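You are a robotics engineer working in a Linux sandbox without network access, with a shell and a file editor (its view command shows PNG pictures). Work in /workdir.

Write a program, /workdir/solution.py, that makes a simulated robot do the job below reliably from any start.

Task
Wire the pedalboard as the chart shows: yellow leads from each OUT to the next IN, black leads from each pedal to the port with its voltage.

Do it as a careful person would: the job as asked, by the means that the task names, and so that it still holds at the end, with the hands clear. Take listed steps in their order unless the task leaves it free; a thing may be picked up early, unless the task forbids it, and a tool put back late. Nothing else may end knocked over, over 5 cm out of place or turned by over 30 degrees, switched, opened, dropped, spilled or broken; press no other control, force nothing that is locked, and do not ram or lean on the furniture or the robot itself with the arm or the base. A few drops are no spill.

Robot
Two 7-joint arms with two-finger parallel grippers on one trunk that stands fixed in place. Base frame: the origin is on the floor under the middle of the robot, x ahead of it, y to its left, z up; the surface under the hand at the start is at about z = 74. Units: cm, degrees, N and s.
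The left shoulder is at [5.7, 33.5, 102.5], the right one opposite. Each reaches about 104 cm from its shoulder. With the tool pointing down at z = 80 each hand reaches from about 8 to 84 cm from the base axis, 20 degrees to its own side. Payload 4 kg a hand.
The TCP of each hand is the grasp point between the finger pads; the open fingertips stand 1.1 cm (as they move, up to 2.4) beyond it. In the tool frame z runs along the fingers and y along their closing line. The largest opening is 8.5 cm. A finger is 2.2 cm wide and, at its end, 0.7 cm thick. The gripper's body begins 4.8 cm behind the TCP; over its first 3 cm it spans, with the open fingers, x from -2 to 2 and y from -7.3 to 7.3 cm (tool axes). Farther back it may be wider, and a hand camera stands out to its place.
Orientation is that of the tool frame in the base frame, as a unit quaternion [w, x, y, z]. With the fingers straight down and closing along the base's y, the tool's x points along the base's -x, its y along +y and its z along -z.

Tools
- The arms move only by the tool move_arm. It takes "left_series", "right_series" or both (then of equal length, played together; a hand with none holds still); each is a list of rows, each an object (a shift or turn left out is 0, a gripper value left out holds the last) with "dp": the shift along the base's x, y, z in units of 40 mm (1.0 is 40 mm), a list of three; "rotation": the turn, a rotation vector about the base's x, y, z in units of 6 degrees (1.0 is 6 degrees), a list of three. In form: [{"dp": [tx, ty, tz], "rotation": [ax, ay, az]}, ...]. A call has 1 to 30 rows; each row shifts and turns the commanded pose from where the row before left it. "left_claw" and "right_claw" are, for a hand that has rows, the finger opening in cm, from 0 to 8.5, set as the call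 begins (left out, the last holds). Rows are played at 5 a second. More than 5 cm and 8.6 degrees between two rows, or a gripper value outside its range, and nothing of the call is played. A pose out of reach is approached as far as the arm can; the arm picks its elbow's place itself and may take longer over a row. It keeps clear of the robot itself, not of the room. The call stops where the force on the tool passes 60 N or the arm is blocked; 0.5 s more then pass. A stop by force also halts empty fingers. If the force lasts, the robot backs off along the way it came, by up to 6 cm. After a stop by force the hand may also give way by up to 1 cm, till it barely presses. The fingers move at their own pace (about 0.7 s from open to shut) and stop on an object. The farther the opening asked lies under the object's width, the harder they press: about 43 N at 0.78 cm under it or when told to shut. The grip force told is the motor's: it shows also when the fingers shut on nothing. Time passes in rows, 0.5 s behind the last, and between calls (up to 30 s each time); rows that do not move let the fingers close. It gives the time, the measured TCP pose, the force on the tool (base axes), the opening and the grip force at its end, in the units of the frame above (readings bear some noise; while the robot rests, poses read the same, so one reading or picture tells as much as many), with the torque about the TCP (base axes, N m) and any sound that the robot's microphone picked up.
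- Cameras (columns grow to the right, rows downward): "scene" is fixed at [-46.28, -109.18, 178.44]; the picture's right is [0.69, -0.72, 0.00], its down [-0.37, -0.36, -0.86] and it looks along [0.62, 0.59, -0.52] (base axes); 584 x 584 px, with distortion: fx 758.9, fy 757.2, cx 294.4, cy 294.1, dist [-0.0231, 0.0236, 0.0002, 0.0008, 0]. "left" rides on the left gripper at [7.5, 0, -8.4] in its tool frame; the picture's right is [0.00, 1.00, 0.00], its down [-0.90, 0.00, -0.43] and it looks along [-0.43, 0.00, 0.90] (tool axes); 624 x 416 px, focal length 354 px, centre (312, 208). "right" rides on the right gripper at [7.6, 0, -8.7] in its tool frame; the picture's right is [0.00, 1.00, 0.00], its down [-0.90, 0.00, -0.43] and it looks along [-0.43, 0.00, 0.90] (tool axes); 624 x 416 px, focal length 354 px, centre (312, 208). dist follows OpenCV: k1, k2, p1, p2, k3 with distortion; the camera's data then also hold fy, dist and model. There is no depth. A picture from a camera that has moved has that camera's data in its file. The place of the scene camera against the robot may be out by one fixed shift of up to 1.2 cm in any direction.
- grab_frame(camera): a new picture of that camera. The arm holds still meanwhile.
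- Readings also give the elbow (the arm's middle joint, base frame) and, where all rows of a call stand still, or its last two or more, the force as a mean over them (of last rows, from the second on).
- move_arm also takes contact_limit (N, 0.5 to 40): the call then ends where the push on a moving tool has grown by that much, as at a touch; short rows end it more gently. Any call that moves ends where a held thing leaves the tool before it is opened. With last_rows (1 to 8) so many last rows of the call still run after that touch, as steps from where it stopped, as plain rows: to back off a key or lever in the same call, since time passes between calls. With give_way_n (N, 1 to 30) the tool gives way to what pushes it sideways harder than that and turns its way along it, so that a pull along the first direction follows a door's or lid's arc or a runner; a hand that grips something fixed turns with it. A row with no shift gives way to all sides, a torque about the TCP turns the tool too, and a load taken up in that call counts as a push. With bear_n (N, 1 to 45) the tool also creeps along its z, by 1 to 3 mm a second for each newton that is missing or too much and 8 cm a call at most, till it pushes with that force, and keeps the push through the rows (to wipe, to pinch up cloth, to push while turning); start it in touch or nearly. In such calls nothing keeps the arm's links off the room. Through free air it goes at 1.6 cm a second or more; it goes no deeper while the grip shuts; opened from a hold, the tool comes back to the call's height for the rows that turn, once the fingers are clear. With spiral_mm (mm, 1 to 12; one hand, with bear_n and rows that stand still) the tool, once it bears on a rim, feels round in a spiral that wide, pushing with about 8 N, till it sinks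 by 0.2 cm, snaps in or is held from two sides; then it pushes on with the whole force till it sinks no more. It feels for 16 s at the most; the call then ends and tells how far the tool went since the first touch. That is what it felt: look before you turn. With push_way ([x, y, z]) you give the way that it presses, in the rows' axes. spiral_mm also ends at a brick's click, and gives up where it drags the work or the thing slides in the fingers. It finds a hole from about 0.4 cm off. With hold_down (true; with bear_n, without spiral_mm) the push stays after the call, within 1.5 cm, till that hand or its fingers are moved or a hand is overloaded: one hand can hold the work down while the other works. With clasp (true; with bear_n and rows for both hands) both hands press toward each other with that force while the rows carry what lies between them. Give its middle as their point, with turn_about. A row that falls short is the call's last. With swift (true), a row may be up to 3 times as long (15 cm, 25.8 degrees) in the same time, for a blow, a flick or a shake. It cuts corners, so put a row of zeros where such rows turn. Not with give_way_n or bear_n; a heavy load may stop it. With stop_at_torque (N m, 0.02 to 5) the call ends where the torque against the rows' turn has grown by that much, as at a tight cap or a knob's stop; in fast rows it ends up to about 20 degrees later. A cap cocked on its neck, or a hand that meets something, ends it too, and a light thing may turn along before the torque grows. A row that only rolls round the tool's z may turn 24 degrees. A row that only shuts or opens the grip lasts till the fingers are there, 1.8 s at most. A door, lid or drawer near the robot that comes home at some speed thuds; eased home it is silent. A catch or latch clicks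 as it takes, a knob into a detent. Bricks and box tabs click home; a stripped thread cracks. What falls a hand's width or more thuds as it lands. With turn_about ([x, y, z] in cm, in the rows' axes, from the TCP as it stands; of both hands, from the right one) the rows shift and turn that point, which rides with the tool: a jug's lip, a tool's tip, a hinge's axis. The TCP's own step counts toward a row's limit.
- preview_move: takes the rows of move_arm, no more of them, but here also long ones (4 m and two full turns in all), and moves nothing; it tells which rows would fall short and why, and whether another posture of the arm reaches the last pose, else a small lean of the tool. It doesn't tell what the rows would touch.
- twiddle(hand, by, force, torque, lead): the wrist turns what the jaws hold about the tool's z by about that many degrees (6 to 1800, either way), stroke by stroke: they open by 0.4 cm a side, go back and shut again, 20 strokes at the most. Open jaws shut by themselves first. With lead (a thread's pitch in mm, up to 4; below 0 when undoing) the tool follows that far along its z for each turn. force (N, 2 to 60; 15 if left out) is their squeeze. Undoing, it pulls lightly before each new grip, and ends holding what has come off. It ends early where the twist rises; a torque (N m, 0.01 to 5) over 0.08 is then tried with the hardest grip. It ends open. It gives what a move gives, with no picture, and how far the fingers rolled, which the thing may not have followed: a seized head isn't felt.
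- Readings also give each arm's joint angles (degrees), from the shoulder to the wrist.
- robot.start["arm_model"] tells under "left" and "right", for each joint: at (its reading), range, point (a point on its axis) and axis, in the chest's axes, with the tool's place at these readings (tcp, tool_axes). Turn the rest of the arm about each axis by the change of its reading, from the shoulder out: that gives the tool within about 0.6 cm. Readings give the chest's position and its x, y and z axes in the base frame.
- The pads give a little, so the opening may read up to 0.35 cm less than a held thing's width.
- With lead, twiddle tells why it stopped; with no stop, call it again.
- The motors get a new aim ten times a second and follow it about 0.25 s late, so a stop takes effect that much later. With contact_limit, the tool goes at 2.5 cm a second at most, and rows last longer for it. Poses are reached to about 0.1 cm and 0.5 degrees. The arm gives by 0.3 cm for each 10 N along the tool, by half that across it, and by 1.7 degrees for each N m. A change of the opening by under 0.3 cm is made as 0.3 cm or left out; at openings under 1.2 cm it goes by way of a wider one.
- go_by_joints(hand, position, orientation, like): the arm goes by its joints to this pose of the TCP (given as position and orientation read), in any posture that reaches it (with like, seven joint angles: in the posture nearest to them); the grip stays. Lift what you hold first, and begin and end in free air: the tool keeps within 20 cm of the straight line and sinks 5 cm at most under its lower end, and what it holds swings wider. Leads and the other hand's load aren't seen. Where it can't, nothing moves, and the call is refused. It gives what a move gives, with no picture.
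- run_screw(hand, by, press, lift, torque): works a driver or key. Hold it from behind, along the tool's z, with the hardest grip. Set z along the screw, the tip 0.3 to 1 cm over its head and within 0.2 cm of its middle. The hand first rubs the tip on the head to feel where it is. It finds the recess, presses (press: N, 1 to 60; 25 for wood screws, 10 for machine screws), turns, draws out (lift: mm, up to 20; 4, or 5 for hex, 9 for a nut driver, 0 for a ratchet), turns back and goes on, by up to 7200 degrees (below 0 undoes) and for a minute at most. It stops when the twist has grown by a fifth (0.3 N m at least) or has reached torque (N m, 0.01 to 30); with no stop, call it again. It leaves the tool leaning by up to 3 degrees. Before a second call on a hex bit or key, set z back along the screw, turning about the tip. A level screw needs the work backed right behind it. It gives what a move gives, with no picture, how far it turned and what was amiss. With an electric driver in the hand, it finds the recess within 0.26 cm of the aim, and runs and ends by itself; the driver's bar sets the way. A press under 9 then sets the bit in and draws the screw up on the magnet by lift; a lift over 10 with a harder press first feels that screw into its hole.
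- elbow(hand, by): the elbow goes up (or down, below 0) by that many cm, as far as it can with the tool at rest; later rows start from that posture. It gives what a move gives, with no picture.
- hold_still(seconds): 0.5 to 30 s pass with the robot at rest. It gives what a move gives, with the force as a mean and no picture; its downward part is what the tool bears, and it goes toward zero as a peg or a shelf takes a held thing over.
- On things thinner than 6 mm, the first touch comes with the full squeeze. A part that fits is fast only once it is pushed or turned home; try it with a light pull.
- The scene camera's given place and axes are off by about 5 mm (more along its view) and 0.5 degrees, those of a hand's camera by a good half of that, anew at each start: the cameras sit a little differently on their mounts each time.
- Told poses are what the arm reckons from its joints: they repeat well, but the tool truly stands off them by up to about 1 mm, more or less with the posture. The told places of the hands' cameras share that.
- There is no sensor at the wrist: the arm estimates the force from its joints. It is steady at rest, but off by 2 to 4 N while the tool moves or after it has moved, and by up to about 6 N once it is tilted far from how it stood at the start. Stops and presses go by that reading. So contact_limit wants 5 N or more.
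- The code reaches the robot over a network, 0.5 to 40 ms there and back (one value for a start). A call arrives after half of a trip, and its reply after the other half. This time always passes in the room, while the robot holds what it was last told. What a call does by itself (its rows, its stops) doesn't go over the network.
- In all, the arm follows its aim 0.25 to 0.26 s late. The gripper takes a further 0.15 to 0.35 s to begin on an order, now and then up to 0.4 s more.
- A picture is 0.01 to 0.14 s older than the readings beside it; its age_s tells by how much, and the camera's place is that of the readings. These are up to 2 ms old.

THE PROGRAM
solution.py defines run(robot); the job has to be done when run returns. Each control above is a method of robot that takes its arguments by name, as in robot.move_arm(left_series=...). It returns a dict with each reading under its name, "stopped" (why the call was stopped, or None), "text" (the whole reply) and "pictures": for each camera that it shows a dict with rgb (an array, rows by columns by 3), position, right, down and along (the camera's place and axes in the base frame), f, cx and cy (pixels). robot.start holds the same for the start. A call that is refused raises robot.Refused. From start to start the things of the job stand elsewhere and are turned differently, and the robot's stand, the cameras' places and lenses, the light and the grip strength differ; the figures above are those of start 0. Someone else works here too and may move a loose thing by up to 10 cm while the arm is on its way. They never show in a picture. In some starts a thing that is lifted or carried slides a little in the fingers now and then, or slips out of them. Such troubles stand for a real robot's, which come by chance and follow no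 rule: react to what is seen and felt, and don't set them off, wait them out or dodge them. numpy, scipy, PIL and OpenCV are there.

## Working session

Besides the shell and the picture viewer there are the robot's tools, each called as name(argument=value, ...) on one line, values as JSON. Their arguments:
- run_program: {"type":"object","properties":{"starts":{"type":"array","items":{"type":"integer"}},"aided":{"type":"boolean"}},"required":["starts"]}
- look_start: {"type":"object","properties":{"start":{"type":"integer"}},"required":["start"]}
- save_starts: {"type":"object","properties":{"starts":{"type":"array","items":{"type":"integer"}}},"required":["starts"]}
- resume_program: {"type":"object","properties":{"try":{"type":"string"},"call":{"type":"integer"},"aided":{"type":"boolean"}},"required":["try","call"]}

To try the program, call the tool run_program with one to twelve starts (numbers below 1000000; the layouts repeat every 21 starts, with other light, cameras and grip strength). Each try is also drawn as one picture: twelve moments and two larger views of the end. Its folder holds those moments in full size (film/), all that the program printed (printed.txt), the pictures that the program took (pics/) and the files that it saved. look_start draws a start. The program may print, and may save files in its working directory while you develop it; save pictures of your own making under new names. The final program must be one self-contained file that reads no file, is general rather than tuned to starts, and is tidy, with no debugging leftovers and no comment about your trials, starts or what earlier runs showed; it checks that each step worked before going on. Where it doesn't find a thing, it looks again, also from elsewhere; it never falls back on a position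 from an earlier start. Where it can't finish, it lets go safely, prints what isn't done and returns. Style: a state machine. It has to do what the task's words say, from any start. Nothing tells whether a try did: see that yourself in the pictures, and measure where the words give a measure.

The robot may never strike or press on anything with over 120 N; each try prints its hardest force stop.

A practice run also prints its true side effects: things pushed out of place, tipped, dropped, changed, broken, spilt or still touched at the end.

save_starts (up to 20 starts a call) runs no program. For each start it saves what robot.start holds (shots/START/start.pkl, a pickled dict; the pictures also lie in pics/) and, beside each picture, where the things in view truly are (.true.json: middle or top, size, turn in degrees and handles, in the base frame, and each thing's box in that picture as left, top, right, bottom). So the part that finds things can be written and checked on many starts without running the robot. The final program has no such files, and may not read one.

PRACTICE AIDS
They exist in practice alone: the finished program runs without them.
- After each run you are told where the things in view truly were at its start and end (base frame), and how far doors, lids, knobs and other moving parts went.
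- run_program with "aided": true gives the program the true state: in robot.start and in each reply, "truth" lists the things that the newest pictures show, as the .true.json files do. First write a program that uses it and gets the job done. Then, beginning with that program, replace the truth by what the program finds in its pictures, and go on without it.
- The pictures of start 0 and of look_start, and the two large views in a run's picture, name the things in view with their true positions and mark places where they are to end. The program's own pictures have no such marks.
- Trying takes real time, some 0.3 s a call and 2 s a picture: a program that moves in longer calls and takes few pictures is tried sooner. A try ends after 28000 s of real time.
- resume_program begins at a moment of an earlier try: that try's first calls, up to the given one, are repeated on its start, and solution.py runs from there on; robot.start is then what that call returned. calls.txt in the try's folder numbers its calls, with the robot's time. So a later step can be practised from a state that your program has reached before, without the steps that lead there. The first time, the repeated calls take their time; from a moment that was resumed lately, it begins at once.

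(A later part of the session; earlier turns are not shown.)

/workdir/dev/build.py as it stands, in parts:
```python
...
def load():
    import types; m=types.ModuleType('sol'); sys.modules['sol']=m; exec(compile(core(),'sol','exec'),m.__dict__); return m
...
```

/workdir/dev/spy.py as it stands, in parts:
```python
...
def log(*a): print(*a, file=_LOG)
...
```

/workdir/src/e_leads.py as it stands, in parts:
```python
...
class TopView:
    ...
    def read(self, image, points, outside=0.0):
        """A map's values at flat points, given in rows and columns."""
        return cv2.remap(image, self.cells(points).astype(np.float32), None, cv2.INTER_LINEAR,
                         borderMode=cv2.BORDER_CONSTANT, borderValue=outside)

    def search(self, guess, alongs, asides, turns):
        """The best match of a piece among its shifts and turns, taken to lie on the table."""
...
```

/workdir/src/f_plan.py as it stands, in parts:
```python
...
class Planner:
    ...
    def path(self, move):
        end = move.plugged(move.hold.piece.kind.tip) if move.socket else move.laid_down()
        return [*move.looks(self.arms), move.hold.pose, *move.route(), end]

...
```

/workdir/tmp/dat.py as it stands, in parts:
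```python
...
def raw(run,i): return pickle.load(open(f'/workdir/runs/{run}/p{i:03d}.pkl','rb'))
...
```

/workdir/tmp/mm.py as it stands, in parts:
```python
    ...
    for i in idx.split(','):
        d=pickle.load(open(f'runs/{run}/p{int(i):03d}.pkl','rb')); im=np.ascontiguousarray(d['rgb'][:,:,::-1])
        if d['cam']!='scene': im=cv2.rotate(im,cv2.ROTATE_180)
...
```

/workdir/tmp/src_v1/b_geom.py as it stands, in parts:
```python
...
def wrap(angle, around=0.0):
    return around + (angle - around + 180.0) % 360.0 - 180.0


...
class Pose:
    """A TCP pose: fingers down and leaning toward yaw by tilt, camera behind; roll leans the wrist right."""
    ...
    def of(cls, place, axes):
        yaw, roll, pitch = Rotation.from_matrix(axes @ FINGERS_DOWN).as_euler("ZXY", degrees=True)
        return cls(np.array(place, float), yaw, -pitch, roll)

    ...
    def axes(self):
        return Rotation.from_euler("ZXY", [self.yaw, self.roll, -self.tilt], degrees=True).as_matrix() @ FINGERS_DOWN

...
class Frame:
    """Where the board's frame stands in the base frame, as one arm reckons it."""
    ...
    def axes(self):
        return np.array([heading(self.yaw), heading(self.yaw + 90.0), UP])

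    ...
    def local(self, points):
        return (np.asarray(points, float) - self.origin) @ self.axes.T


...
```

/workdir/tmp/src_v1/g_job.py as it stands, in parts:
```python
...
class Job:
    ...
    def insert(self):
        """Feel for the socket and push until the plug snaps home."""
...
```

View /workdir/tmp/v.png

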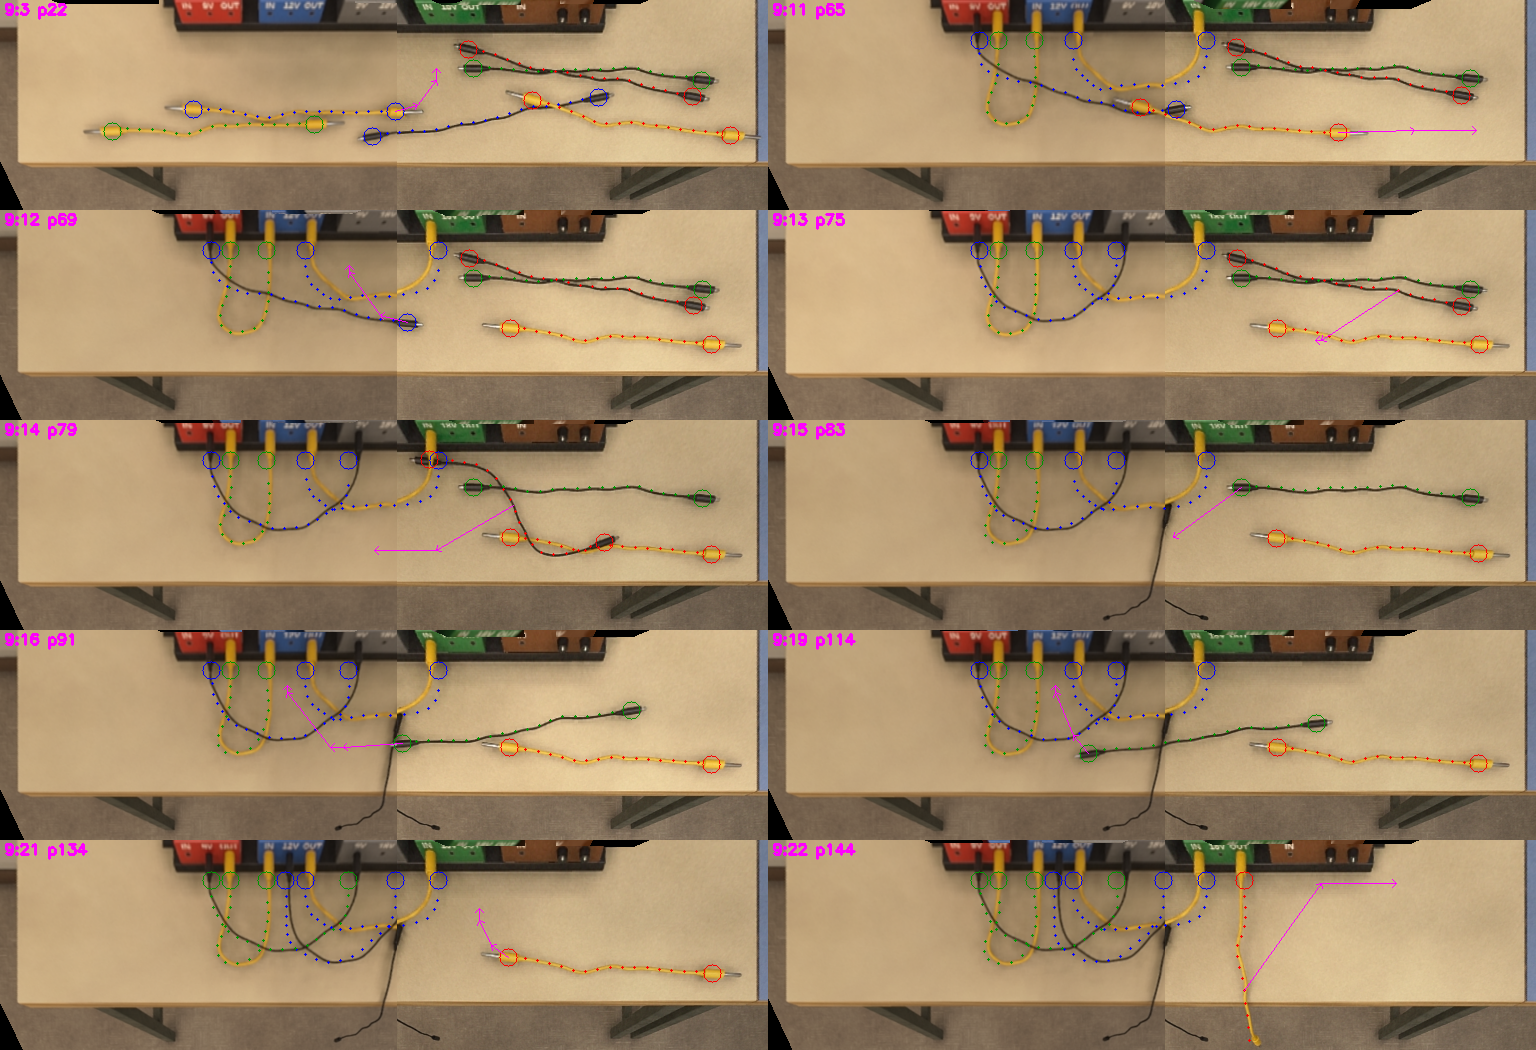

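```bash
cd /workdir; python3 tmp/br.py 017_start1 017_start3 017_start15 017_start6
```

```text
== 017_start1
1 rB(-16,-49,y-111)>(-16,-53,y-105) | 2 rB(-16,-41,y-87)>(-13,-58,y-93) | 3 lY(-4,40,y73)>(-12,50,y99) | 4 rY(-4,-4,y-97)R>(-7,-58,y-92) | 5 rY(-9,6,y-82)t12>greenIN | 6 lY(-19,12,y98)t12>blueOUT spi ? | 7 lY(-6,18,y-84)t12>blueIN rock rock rock !SEAT | 8 lY@(-2,16,y0)t12>blueIN ? | 9 lY(-17,40,y92)t12>redOUT spi | 10 lB(-15,-4,y94)>(-16,26,y95) | 11 lB(-16,26,y95)t12>red9V spi | 12 rB(-13,-4,y-83)t12>grey9V spi rock rock rock !SEAT | 13 lB(-3,3,y-28)t20>grey9V !LOOK | 14 rB(-2,3,y-28)t20>grey9V !LOOK | 15 lBc(-6,5,y-43)>(-14,-1,y-100) !LOOK | 16 lB(-2,3,y-29)t20>grey9V !LOOK | 17 rB(-3,3,y-28)t20>grey9V !LOOK | 18 rBc(-6,5,y-40)>(-13,4,y-98) !LOOK | 19 lBc(-9,9,y-54)t24>(-13,9,y-103) | 20 lB(-14,3,y-45)t12>grey9V spi | 21 rB(-13,-14,y88)t20>blue12V spi | 22 rB(-13,-16,y-85)t12>grey12V spi | 23 rB(-6,-17,y76)t12>grey18V | 24 rB(-14,-30,y-88)R>(-9,-31,y-87) STOP !GRASP | 25 rBc(-13,-16,y-87)>(-8,-17,y-87) | 26 rY(-7,-53,y-82)>(-9,-55,y-83) | 27 rBc(-11,-20,y-101)t24>(-6,-21,y-101) | 28 rB(-13,-29,y-107)R>(-16,-31,y-103) !GRASP | 29 rBc(-12,-13,y-82)>(-8,-12,y-82) | 30 rY(-10,-52,y-91)>(-13,-55,y-93) | 31 rBc(-10,-17,y-78)>(-12,-14,y-78) | 32 rB(-12,-27,y-88)R>(-16,-26,y-105) | 33 rB(-17,-27,y-89)t12>green18V spi rock rock rock !SEAT | 34 rB(-2,-17,y-5)t20>green18V | 35 rY(-13,-21,y89)t20>greenOUT | 36 rY(-19,-40,y-99)t20>brownIN
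== 017_start3
1 rB(-5,-45,y-82)>(-6,-54,y-86) | 2 rY(-4,-3,y-85)R>(-12,-54,y-92) | 3 rY(-12,4,y-90)t12>greenIN rock | 4 lYc(-15,2,y108)>(-12,4,y108) !GRASP | 5 rYc(-14,-1,y129)T>(-9,1,y129) | 6 lYc(-14,7,y79)>(-9,8,y88) !GRASP | 7 lY(-15,16,y91)R>(-11,17,y92) | 8 lY(-11,16,y82)t12>blueOUT spi rock rock rock !SEAT | 9 lY@(-3,12,y0)t12>blueOUT rock | 10 lY(-17,10,y-91)t12>blueIN | 11 lY(-18,41,y93)t12>redOUT spi | 12 lB(-18,-4,y93)t6>red9V spi | 13 rB(-18,-2,y-94)t12>grey9V spi | 14 rB(-14,-7,y91)t20>blue12V spi rock rock rock !SEAT | 15 lBc(-10,15,y37)t24>(-15,9,y87) | 16 lBc(-14,10,y60)>(-10,7,y80) | 17 lBc(-12,5,y73)>(-16,4,y73) | 18 lB(-11,14,y76)R>(-17,14,y92) | 19 lB(-18,14,y79)t12>blue12V spi rock rock rock !SEAT | 20 lBc(-8,15,y45)>(-16,9,y87) | 21 lB(-14,15,y62)t20>blue12V spi rock rock rock !SEAT | 22 lBc(-10,13,y60)>(-17,24,y60) | 23 rB(-16,-4,y-76)t12>grey12V spi | 24 lB(-17,18,y-3)t12>blue12V spi | 25 rB(-9,-16,y93)t12>grey18V spi rock rock rock !SEAT | 26 rB@(-2,1,y0)t12>grey18V rock rock rock !SEAT | 27 rB@(-2,1,y0)t12>grey18V rock rock rock !SEAT | 28 rB@(-2,1,y0)t12>(-10,1,y0) | 29 rBc(-16,-1,y47)>(-7,-8,y83) | 30 rBc(-12,-3,y52)t12>(-14,-9,y102) | 31 rB(-17,4,y122)t20>grey18V spi | 32 rB(-9,-27,y-73)t12>green18V spi | 33 rY(-12,-21,y94)t20>greenOUT rock | 34 rY(-19,-39,y-98)t20>brownIN rock
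== 017_start15
1 rB(-7,-35,y-96)R>(-9,-55,y-96) ? | 2 rBc(-11,-31,y-88)>(-7,-46,y-88) ? | 3 lY(-4,45,y94)>(-7,51,y100) ? | 4 rY(-5,2,y-96)t-12>(-15,-55,y-95) ? | 5 lY(-7,39,y87)>(-12,51,y94) ? | 6 rY(-11,6,y-81)t12>greenIN rock rock rock ? | 7 rY(-20,11,y104)t12>blueOUT rock rock rock ? | 8 lY(-10,19,y-86)t12>blueIN spi ? | 9 lY(-18,40,y97)t12>redOUT spi ? | 10 rB(-14,-15,y93)t20>red9V spi ? | 11 rYc(-17,-28,y-89)>(-15,-51,y-91) ? | 12 rB(-14,-6,y-97)t12>grey9V spi rock rock rock !SEAT ? | 13 rB(-5,-0,y-57)t20>grey9V spi ? | 14 rB(-5,-19,y84)R>(-13,2,y95) | 15 rB(-13,2,y92)t12>blue12V spi | 16 rB(-10,-17,y-75)R>(-16,-16,y-104) | 17 rB(-16,-17,y-100)t12>grey12V spi rock rock rock !SEAT | 18 rB@(-2,-5,y0)t12>grey12V | 19 rBc(-11,-13,y87)>(-13,-10,y94) | 20 rB(-13,-6,y97)t20>grey18V spi rock rock rock !SEAT | 21 rBc(-6,0,y33)>(-8,-4,y78) !LOOK | 22 rBc(-6,0,y33)t12>(-11,-15,y79) ? | 23 rBc(-11,-10,y40)>(-16,-6,y40) | 24 rBc(-12,-3,y13)t12>(-11,-21,y73) ? | 25 rY(-14,-22,y83)t20>greenOUT rock rock ? | 26 rY(-19,-40,y-101)t20>brownIN rock ? | 27 rB(-9,-22,y33)t6>grey18V spi ? | 28 rBc(-6,11,y9)>(-13,-27,y-97) POP | 29 rB(-14,-31,y193)T>(-16,26,y103) | 30 lBc(-18,19,y90)>(-14,21,y100) | 31 rB(-14,25,y108)t12>blue12V | 32 rB(-16,-14,y-269)T>(-13,-31,y-97) | 33 rB(-15,-30,y-70)t12>green18V spi
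== 017_start6
1 lB(-7,-39,y-91)t-44T>(-10,-42,y-96) | 2 lY(-11,15,y-91)t-44T>(-13,-43,y-91) | 3 lYc(-3,45,y-94)>(-8,43,y-94) | 4 lYc(-5,25,y-74)t12>(-7,22,y-90) | 5 lY(-8,14,y-94)t12>greenIN | 6 lYc(-14,15,y102)T>(-11,17,y102) | 7 lY(-13,25,y81)t12>blueOUT spi | 8 lY(-16,20,y-92)t12>blueIN | 9 lY(-16,52,y90)t6>redOUT | 10 lB(-15,9,y84)t12>red9V spi | 11 lBc(-13,15,y-110)>(-11,18,y-94) | 12 lB(-11,9,y-74)t12>grey9V !CARRY STOP STOP STOP STOP STOP STOP STOP ? | 13 lB(-9,12,y-39)t20>grey9V STOP !LOOK STOP STOP STOP STOP STOP STOP STOP ? | 14 lB(-9,12,y-38)t12>grey9V STOP !LOOK STOP STOP STOP STOP STOP STOP STOP ? | 15 lB(-9,12,y-38)t6>grey9V STOP !LOOK STOP | 16 lBc(-13,15,y-47)>(-12,11,y-94) | 17 lB(-12,7,y-86)t20>grey9V rock rock rock !SEAT STOP ? | 18 lB(-2,14,y-22)t20>grey9V !LOOK ? | 19 lBc(-10,20,y-54)>(-15,13,y-54) ? | 20 lB(-9,8,y-51)t6>grey9V spi ? | 21 lB(-16,10,y92)T>(-16,6,y94) ? | 22 lB(-16,6,y94)T>(-16,18,y93) ? | 23 lB(-16,18,y92)t-12>(-16,23,y92) ? | 24 lB(-16,23,y93)t-12>(-9,23,y81) ? | 25 lB(-9,23,y83)t-44T>(-16,30,y93) STOP !CARRY ? | 26 lB(-16,24,y92)t-12T>(-16,36,y92) ? | 27 lB(-15,-0,y-89)t12>grey12V spi STOP ? | 28 lB(-16,36,y93)t-44>(-9,38,y87) ? | 29 lB(-9,38,y93)t-24>(-7,32,y83) ? | 30 lB(-7,32,y55)t6>blue12V spi ? | 31 lB(-6,-5,y83)>(-7,-1,y86) ? | 32 lB(-7,-1,y84)t12>grey18V spi rock ? | 33 lB(-11,-18,y-83)R>(-7,-19,y-84) !GRASP ? | 34 lBc(-12,-3,y-87)>(-11,2,y-87) ? | 35 lB(-9,-14,y-58)t12>green18V ? | 36 lY(-13,-11,y92)T>(-16,-10,y95) ? | 37 lY(-16,-10,y96)T>(-16,-6,y95) ? TIME LIMIT
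```

```bash
cd /workdir; cat tmp/t_hand.py; python3 tmp/lg.py 017_start3 14 | sed -n '5,24p' | cut -c1-210;  python3 tmp/lg.py 017_start3 25 | sed -n '5,22p' | cut -c1-210
```

```text
import sys; sys.path.insert(0,'tmp')
from dat import *
from scipy.spatial.transform import Rotation
for run in sys.argv[1:]:
    for f in sorted(glob.glob(f'runs/{run}/p[0-9]*.pkl')):
        d=pickle.load(open(f,'rb'))
        if d['tag'] not in('INSERT','CARRY'): continue
        h=d['cam']; F=S.Frame(*d['frame']); w,x,y,z=d['reading'][h+'_orientation']
        P=S.Pose.of(F.local(d['reading'][h+'_position']),F.axes@Rotation.from_quat([x,y,z,w]).as_matrix())
        T=[t for t in d['truth'] or [] if 'plug' in t['name']]
        if not T: print(f,'none'); continue
        t=min(T,key=lambda t:np.linalg.norm(F.local(t['centre'])-P.place))
        print(run[-2:],f[-8:-4],d['tag'],h[0],P.place,P.angles.round(1),'| plug',F.local(t['centre']),round(S.wrap(t['yaw']+90-F.yaw),1),t['tilt'], 'loc',(F.local(t['centre'])-P.place)@P.axes)
#277 pic 80 right LOOK
   seen Plug(-13.75 -6.87 0.51 y94 p8 m0.89)
#278 t=415.0 r[-13.71 -8.15 4.31] [94 29 0] op1.96 F[0 -1 0]
#279 t=417.9 r[-13.67 -8.18 2.71] [94 29 0] op1.96 F[0 -1 0] {cl: 6.0} STOP stopped in row 11 (right hand): touch
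#280 t=418.7 r[-13.68 -8.16 2.81] [94 29 0] op1.96 F[0 -1 0]
#281 t=420.8 r[-13.68 -8.16 2.83] [94 28 0] op1.12 F[-1 -2 3]
#282 t=425.5 r[-4.94 14.94 6.44] [0 20 0] op1.12 F[0 2 1]
#283 pic 81 right ENTER
#284 t=426.6 r[-4.08 14.82 6.27] [0 20 0] op1.12 F[0 1 1]
#285 t=428.1 r[-3.39 14.89 6.26] [0 20 0] op1.12 F[-2 0 -1] {cl: 7.0} STOP stopped in row 4 (right hand): touch
#286 t=442.5 r[-1.78 15.29 6.96] [0 17 -4] op1.08 F[0 1 -1] {bear: 9.0} STOP stopped in row 3 (right hand): sank ['the right tool went since the first touch: [1.57, 0.39, 0.69]']
#287 t=443.4 r[-1.75 15.31 6.98] [0 17 -4] op1.08 F[-12 -3 4] {cl: 22.0}
#288 t=445.6 r[-1.76 15.36 6.96] [0 16 -5] op1.08 F[-17 -5 4] {bear: 18.0}
#289 t=446.7 r[-1.73 15.37 6.97] [0 16 -5] op1.08 F[-27 -10 8] {cl: 22.0}
#290 t=448.8 r[-1.75 15.39 6.95] [0 16 -4] op1.08 F[-17 -5 4] {bear: 18.0}
#291 t=449.9 r[-1.72 15.4 6.96] [0 15 -5] op1.08 F[-28 -9 8] {cl: 22.0}
#292 t=452.1 r[-1.76 15.43 6.91] [0 16 -4] op1.08 F[-17 -4 4] {bear: 18.0}
#293 t=453.2 r[-1.73 15.43 6.93] [0 16 -4] op1.08 F[-26 -7 7] {cl: 22.0}
SEAT -> LET_GO cpu 0.0 SETBACK
#294 t=455.1 r[-1.74 15.47 6.93] [0 16 -4] op1.96 F[1 0 0]
#500 pic 136 right LOOK
   seen Plug(-8.46 -16.50 0.55 y94 p0 m0.85)
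#501 t=794.4 r[-8.44 -17.14 4.23] [95 12 0] op1.96 F[1 0 1]
#502 t=797.3 r[-8.48 -17.04 2.67] [95 12 0] op1.96 F[0 0 1] {cl: 6.0} STOP stopped in row 11 (right hand): touch
#503 t=798.0 r[-8.48 -17.04 2.67] [95 12 0] op1.96 F[0 0 1]
#504 t=799.4 r[-8.45 -17.04 2.77] [95 12 0] op1.12 F[1 0 1]
#505 t=804.0 r[-4.64 0.87 6.11] [0 12 0] op1.12 F[0 0 1]
#506 pic 137 right ENTER
#507 t=805.0 r[-3.67 0.96 6.19] [0 12 0] op1.12 F[0 0 -1]
#508 t=806.6 r[-2.97 0.88 6.16] [0 12 0] op1.12 F[0 0 1] {cl: 7.0} STOP stopped in row 4 (right hand): touch
#509 t=823.7 r[-2.39 0.7 5.87] [0 11 -1] op1.12 F[-8 4 -1] {bear: 9.0}  ['the right tool went since the first touch: [0.38, -0.04, -0.23]']
#510 t=825.3 r[-1.99 0.71 5.77] [1 10 -2] op1.12 F[-27 -2 6] {cl: 22.0}
#511 t=827.4 r[-1.98 0.71 5.75] [1 10 -1] op1.12 F[-17 0 0] {bear: 18.0}
#512 t=828.7 r[-1.52 0.72 5.68] [1 10 -2] op1.12 F[-28 -2 4] {cl: 22.0}
#513 t=830.9 r[-1.56 0.71 5.67] [0 10 -1] op1.12 F[-16 0 0] {bear: 18.0}
#514 t=832.0 r[-1.53 0.72 5.66] [0 10 -2] op1.12 F[-29 -3 4] {cl: 22.0}
#515 t=834.1 r[-1.56 0.7 5.65] [1 11 -1] op1.12 F[-16 1 1] {bear: 18.0}
#516 t=835.2 r[-1.53 0.71 5.66] [1 10 -1] op1.12 F[-29 -2 4] {cl: 22.0}
```

```bash
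cd /workdir; cat > tmp/t_ent.py <<'E'
import sys,re; sys.path.insert(0,'tmp')
from dat import *
from scipy.spatial.transform import Rotation
def entries(run):
    L=open(f'runs/{run}/log.txt').read().split('\n'); out=[]
    for i,l in enumerate(L):
        if l.startswith('MOVE'): mv=l
        if l.startswith('   seen'): seen=l
        g=re.search(r'pic (\d+) \w+ ENTER',l)
        if g:
            j=next(k for k in range(i,len(L)) if L[k].startswith(('LET_GO','MOVE'))); body=L[i:j]
            went=[re.search(r'first touch: (\[.*?\])',b) for b in body if "'bear_n': 9" in b]
            out.append(dict(run=run,n=int(mv.split()[1]),pic=int(g[1]),mv=mv,seen=seen,went=went and (went[0][1] if went[0] else '?'),rocks=sum("'bear_n'" in b for b in body)-len(went),ok=any('snap' in b for b in body)))
    return out
if __name__=='__main__':
  for run in sys.argv[2:]:
    for e in entries(run):
        if sys.argv[1] not in e['mv']: continue
        d=raw(run,e['pic']); h=d['cam']; F=S.Frame(*d['frame']); w,x,y,z=d['reading'][h+'_orientation']
        P=S.Pose.of(F.local(d['reading'][h+'_position']),F.axes@Rotation.from_quat([x,y,z,w]).as_matrix())
        T=[t for t in d['truth'] or [] if 'plug' in t['name']]; t=min(T,key=lambda t:np.linalg.norm(np.array(t['centre'])-d['reading'][h+'_position'])) if T else None
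        c=F.local(t['centre']) if t else None; s='?'
        if t and np.linalg.norm(c-P.place)<4: s='dv%.1f z%.1f y%.0f t%.0f'%(c[1]-P.place[1],t['centre'][2],S.wrap(2*(t['yaw']+90-F.yaw))/2,t['tilt'])
        sn=e['seen'].split('(')[1].split()
        print(run.split('start')[1],e['n'],'p%d'%e['pic'],h[0],'t%.0f'%P.tilt,'h%s %s'%(sn[2],sn[4]),'|',s,'|',e['went'] or '-',e['rocks'],'' if e['ok'] else 'FAIL')
E
python3 tmp/t_ent.py black 017_start{1,3,7,9,15,18}
```

```text
1 11 p81 l t12 h0.55 p0 | dv0.0 z77.9 y0 t90 | [0.81, 0.01, -0.05] 0 
1 12 p87 r t12 h0.40 p9 | dv-0.0 z78.1 y-3 t80 | [0.89, 0.52, -0.05] 3 FAIL
1 20 p121 l t12 h0.55 p0 | dv0.0 z77.9 y0 t90 | [0.79, 0.17, 0.01] 0 
1 21 p127 r t20 h0.26 p9 | ? | [0.6, 0.07, -0.3] 0 
1 22 p133 r t13 h0.48 p8 | ? | [0.5, 0.04, 0.2] 0 
1 23 p139 r t12 h0.55 p0 | dv0.0 z78.0 y0 t90 | - 0 
1 33 p181 r t12 h0.47 p8 | dv0.0 z78.1 y-2 t82 | [0.65, 0.02, 0.48] 3 FAIL
1 34 p187 r t20 h0.55 p0 | dv0.0 z78.1 y0 t90 | - 0 
3 12 p69 l t6 h0.55 p0 | dv0.0 z78.2 y1 t91 | [0.81, 0.02, 0.04] 0 
3 13 p75 r t12 h0.55 p0 | dv0.0 z78.0 y-0 t91 | [0.57, -0.29, 0.26] 0 
3 14 p81 r t20 h0.51 p8 | dv-0.1 z78.0 y-1 t82 | [1.57, 0.39, 0.69] 3 FAIL
3 19 p103 l t12 h1.03 p0 | dv0.0 z77.6 y1 t90 | [0.96, -0.09, -0.38] 3 FAIL
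3 21 p113 l t20 h0.91 p5 | dv0.1 z77.7 y7 t85 | [1.07, 0.56, 0.15] 3 FAIL
3 23 p125 r t12 h0.55 p0 | dv-0.1 z77.9 y-1 t90 | [0.59, -0.31, 0.61] 0 
3 24 p131 l t12 h0.55 p0 | dv0.0 z78.1 y-0 t89 | [0.84, 0.17, -0.03] 0 
3 25 p137 r t12 h0.55 p0 | ? | [0.38, -0.04, -0.23] 3 FAIL
3 31 p160 r t20 h0.55 p0 | ? | [0.73, -0.29, 0.13] 0 
3 32 p166 r t12 h0.55 p0 | ? | [0.34, -0.23, 0.14] 0 
7 9 p58 l t12 h0.55 p0 | dv-0.1 z77.9 y1 t90 | [0.45, 0.0, 0.13] 0 
7 10 p64 r t12 h0.55 p0 | dv0.1 z78.2 y0 t90 | - 0 
7 11 p70 r t20 h0.03 p8 | dv0.1 z78.7 y-1 t82 | - 0 
7 13 p80 r t12 h0.28 p8 | dv0.1 z78.4 y0 t81 | - 0 
7 15 p90 r t12 h0.07 p8 | ? | - 1 
7 19 p108 r t12 h0.23 p8 | ? | - 0 
9 10 p63 l t12 h0.55 p0 | dv-0.0 z78.2 y1 t90 | [0.64, 0.02, -0.3] 0 
9 12 p73 l t12 h0.55 p0 | dv-0.0 z78.1 y-1 t90 | - 0 
9 19 p122 l t20 h0.55 p0 | ? | - 0 
9 20 p132 l t12 h0.55 p0 | ? | - 0 
15 10 p100 r t20 h0.55 p0 | dv0.0 z78.0 y0 t90 | [0.34, -0.23, 0.33] 0 
15 12 p118 r t12 h0.30 p9 | dv0.0 z78.2 y2 t81 | [0.44, 0.26, 0.46] 3 FAIL
15 13 p128 r t20 h0.88 p-19 | dv-0.0 z78.2 y0 t89 | [0.19, -0.02, -0.01] 0 
15 15 p142 r t12 h0.55 p0 | ? | [0.73, -0.08, -0.01] 0 
15 17 p152 r t12 h0.43 p9 | ? | [0.73, 0.01, 0.78] 3 FAIL
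15 20 p165 r t20 h0.55 p0 | dv0.0 z77.9 y0 t90 | [0.39, -0.14, -0.05] 3 FAIL
15 27 p215 r t6 h0.70 p-13 | dv0.0 z78.1 y2 t91 | [0.75, -0.02, 0.03] 0 
15 31 p248 r t12 h0.89 p-21 | ? | - 0 
15 33 p258 r t12 h0.55 p0 | dv0.0 z77.9 y-1 t90 | [0.43, 0.11, 0.03] 0 
18 12 p69 l t12 h0.55 p0 | dv0.1 z78.1 y0 t91 | [0.49, 0.06, -0.06] 0 
18 13 p75 r t12 h0.55 p0 | dv-0.0 z77.9 y0 t90 | [0.52, -0.15, 0.25] 0 
18 15 p85 r t20 h0.45 p10 | ? | [1.65, 0.66, 0.21] 3 FAIL
18 18 p99 l t12 h0.55 p0 | ? | [0.85, 0.09, 0.09] 0 
18 19 p105 r t13 h0.55 p0 | ? | [0.39, -0.37, 0.72] 0 
18 20 p111 r t12 h0.55 p0 | dv0.0 z77.9 y0 t90 | - 0 
18 22 p121 r t12 h0.55 p0 | dv0.0 z77.9 y0 t90 | [0.3, -0.28, -0.02] 0 FAIL
18 23 p127 r t20 h0.55 p0 | dv0.1 z77.9 y0 t90 | [0.46, -0.16, 0.03] 0 
```

```bash
cd /workdir; cat > tmp/zm.py <<'E'
import sys,pickle,cv2,numpy as np
# zm.py cols run:idx,idx : zoom on what the fingers hold
cols=int(sys.argv[1]); ims=[]
for a in sys.argv[2:]:
    run,idx=a.split(':')
    for i in idx.split(','):
        d=pickle.load(open(f'runs/{run}/p{int(i):03d}.pkl','rb')); im=cv2.rotate(np.ascontiguousarray(d['rgb'][:,:,::-1]),cv2.ROTATE_180)[60:300,252:372]
        im=(255*(im/255.)**0.6).astype(np.uint8); im=cv2.resize(im,None,fx=2,fy=2,interpolation=cv2.INTER_CUBIC)
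        cv2.putText(im,run.split('start')[-1]+':'+i,(5,18),0,.55,(255,0,255),2); ims.append(im)
while len(ims)%cols: ims.append(np.zeros_like(ims[0]))
cv2.imwrite('tmp/v.png',np.vstack([np.hstack(ims[i:i+cols]) for i in range(0,len(ims),cols)]))
E
python3 tmp/zm.py 6 017_start3:137,81,103,131 017_start15:165 017_start18:121,111,105 017_start1:87,139 017_start18:43,53; python3 tmp/t_ent.py yellow 017_start{1,3,7,9,15,18} | awk '{$4="";print}' | cut -c1-90
```

```text
1 5 p40  t12 h0.70 p0 | dv-0.0 z78.0 y0 t91 | - 0
1 6 p46  t12 h0.70 p0 | dv0.0 z77.9 y0 t90 | [1.65, 0.11, 0.15] 0
1 7 p56  t12 h0.70 p0 | dv-0.0 z77.9 y0 t89 | - 3 FAIL
1 9 p69  t12 h0.70 p0 | dv0.0 z77.9 y0 t91 | [0.75, 0.03, 0.11] 0
1 35 p193  t20 h0.70 p0 | dv0.0 z78.2 y0 t90 | - 0
1 36 p199  t20 h0.70 p0 | dv-0.0 z78.0 y0 t90 | - 0
3 3 p26  t12 h0.70 p0 | dv0.0 z77.9 y-0 t90 | - 1
3 8 p48  t12 h1.02 p-3 | dv-0.0 z77.7 y-0 t94 | [0.94, 0.16, 0.25] 3 FAIL
3 10 p57  t12 h0.70 p0 | dv-0.0 z78.2 y-0 t90 | - 0
3 11 p63  t12 h1.07 p-4 | dv-0.0 z77.7 y-0 t94 | [0.92, 0.25, 0.4] 0
3 33 p172  t20 h0.70 p0 | dv-0.0 z77.9 y1 t90 | - 1
3 34 p178  t20 h0.70 p0 | dv-0.1 z78.0 y-1 t89 | - 1
7 4 p30  t6 h0.70 p0 | dv0.1 z78.1 y-1 t90 | - 0
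7 6 p40  t12 h0.70 p0 | dv-0.0 z78.0 y1 t90 | [1.72, 0.03, 0.38] 0
7 7 p46  t12 h0.70 p0 | dv-0.0 z78.1 y-0 t90 | [1.75, 0.01, 0.23] 0
7 8 p52  t12 h0.70 p0 | dv-0.1 z77.8 y-0 t92 | - 2
7 20 p114  t20 h0.70 p0 | dv0.1 z78.0 y-1 t90 | - 0
7 22 p124  t20 h0.70 p0 | dv0.1 z78.1 y-1 t90 | - 0
9 3 p26  t12 h0.70 p0 | dv-0.1 z77.8 y-1 t91 | [1.03, 0.01, 0.16] 0
9 5 p36  t12 h1.28 p-6 | dv0.1 z77.5 y-2 t98 | - 2 FAIL
9 7 p45  t20 h0.70 p0 | dv0.0 z78.3 y-0 t90 | - 0
9 8 p51  t12 h0.70 p0 | dv0.0 z78.3 y-0 t90 | - 0
9 9 p57  t12 h0.70 p0 | dv0.0 z78.1 y1 t90 | - 0
9 21 p142  t20 h0.70 p0 | dv0.0 z77.8 y0 t90 | [0.99, 0.01, 0.24] 1
15 6 p60  t12 h0.70 p0 | dv-0.0 z77.9 y0 t91 | - 3
15 7 p70  t12 h0.70 p0 | dv0.0 z77.9 y0 t92 | - 3
15 8 p80  t12 h0.70 p0 | dv0.0 z77.9 y0 t90 | [0.86, 0.09, 0.42] 0
15 9 p90  t12 h0.70 p0 | dv0.1 z77.9 y0 t92 | [0.59, -0.08, 0.36] 0
15 25 p195  t20 h0.70 p0 | dv0.0 z77.9 y0 t90 | - 2
15 26 p205  t20 h0.70 p0 | dv-0.0 z77.9 y-1 t90 | - 1
18 6 p38  t12 h0.70 p0 | dv-0.0 z77.9 y0 t90 | [1.53, -0.02, 0.06] 1
18 8 p48  t12 h0.70 p0 | dv-0.0 z78.1 y0 t90 | [1.7, 0.04, 0.11] 0
18 9 p54  t12 h0.70 p0 | dv0.1 z77.9 y0 t90 | - 3 FAIL
18 11 p63  t12 h0.70 p0 | dv0.1 z78.0 y0 t90 | [0.65, -0.05, 0.05] 0
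18 24 p133  t20 h0.70 p0 | dv0.0 z77.9 y0 t90 | - 1
18 25 p139  t20 h0.70 p0 | dv-0.0 z77.9 y0 t90 | - 2
```

View /workdir/tmp/v.png

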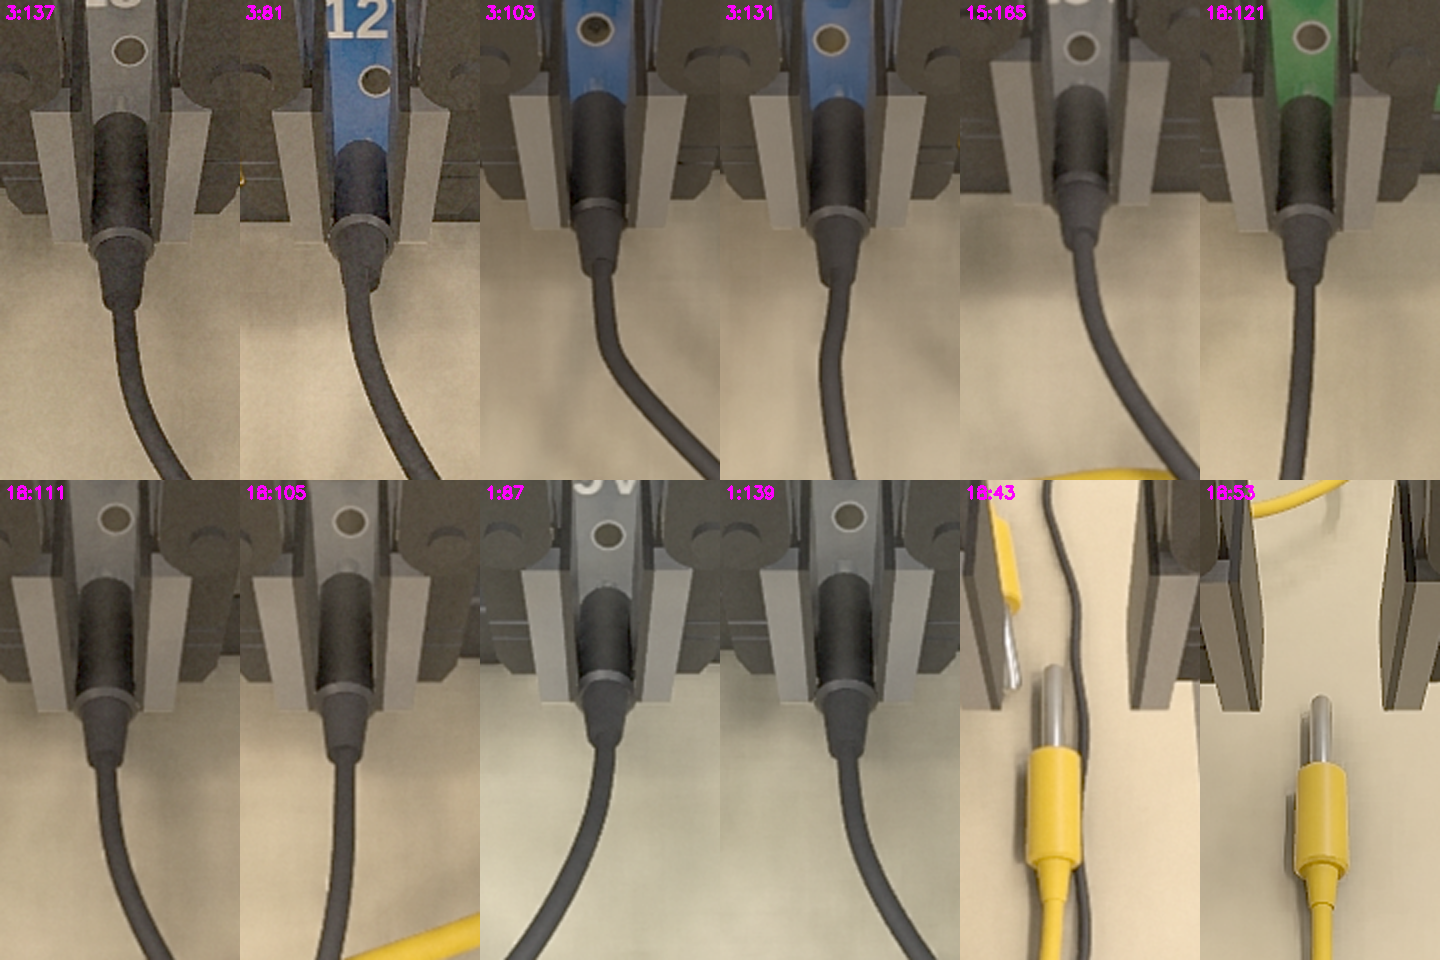

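```bash
cd /workdir; ls; ls src dev tmp | head -150; wc -l src/*; nproc; free -g
```

```text
__pycache__
dev
pics
runs
shots
solution.py
src
start0
tmp
dev:
build.py
e1.py
e2.py
e3.py
e4.py
e5.py
g1.py
lib0.py
resume.py
spy.py
x1.py
x2.py
x3.py
x4.py
x5.py
x6.py

src:
a_head.py
b_geom.py
c_arms.py
d_board.py
e_leads.py
f_plan.py
g_job.py

tmp:
ba.py
br.py
dat.py
geo.py
kin.py
kin2.py
kin3.py
lab.py
lay.py
lg.py
m2.py
m_left_0.png
m_left_18.png
m_left_9.png
m_right_0.png
m_right_18.png
m_right_9.png
m_scene_0.png
m_scene_12.png
m_scene_18.png
m_scene_6.png
mm.py
mont.py
mp.py
pan.py
psim.py
src_v1
sv.py
t_aim.py
t_cal.py
t_ch.py
t_ent.py
t_hand.py
t_hug.py
t_insp.py
t_lead.py
t_ledge.py
t_or.py
t_plan.py
t_rough.py
t_sock.py
tr.py
v.png
v2.png
zm.py
zoom.py
   24 src/a_head.py
  146 src/b_geom.py
  196 src/c_arms.py
  259 src/d_board.py
  353 src/e_leads.py
  374 src/f_plan.py
  356 src/g_job.py
 1708 total
2
               total        used        free      shared  buff/cache   available
Mem:               3           0           3           0           0           3
Swap:              0           0           0
```

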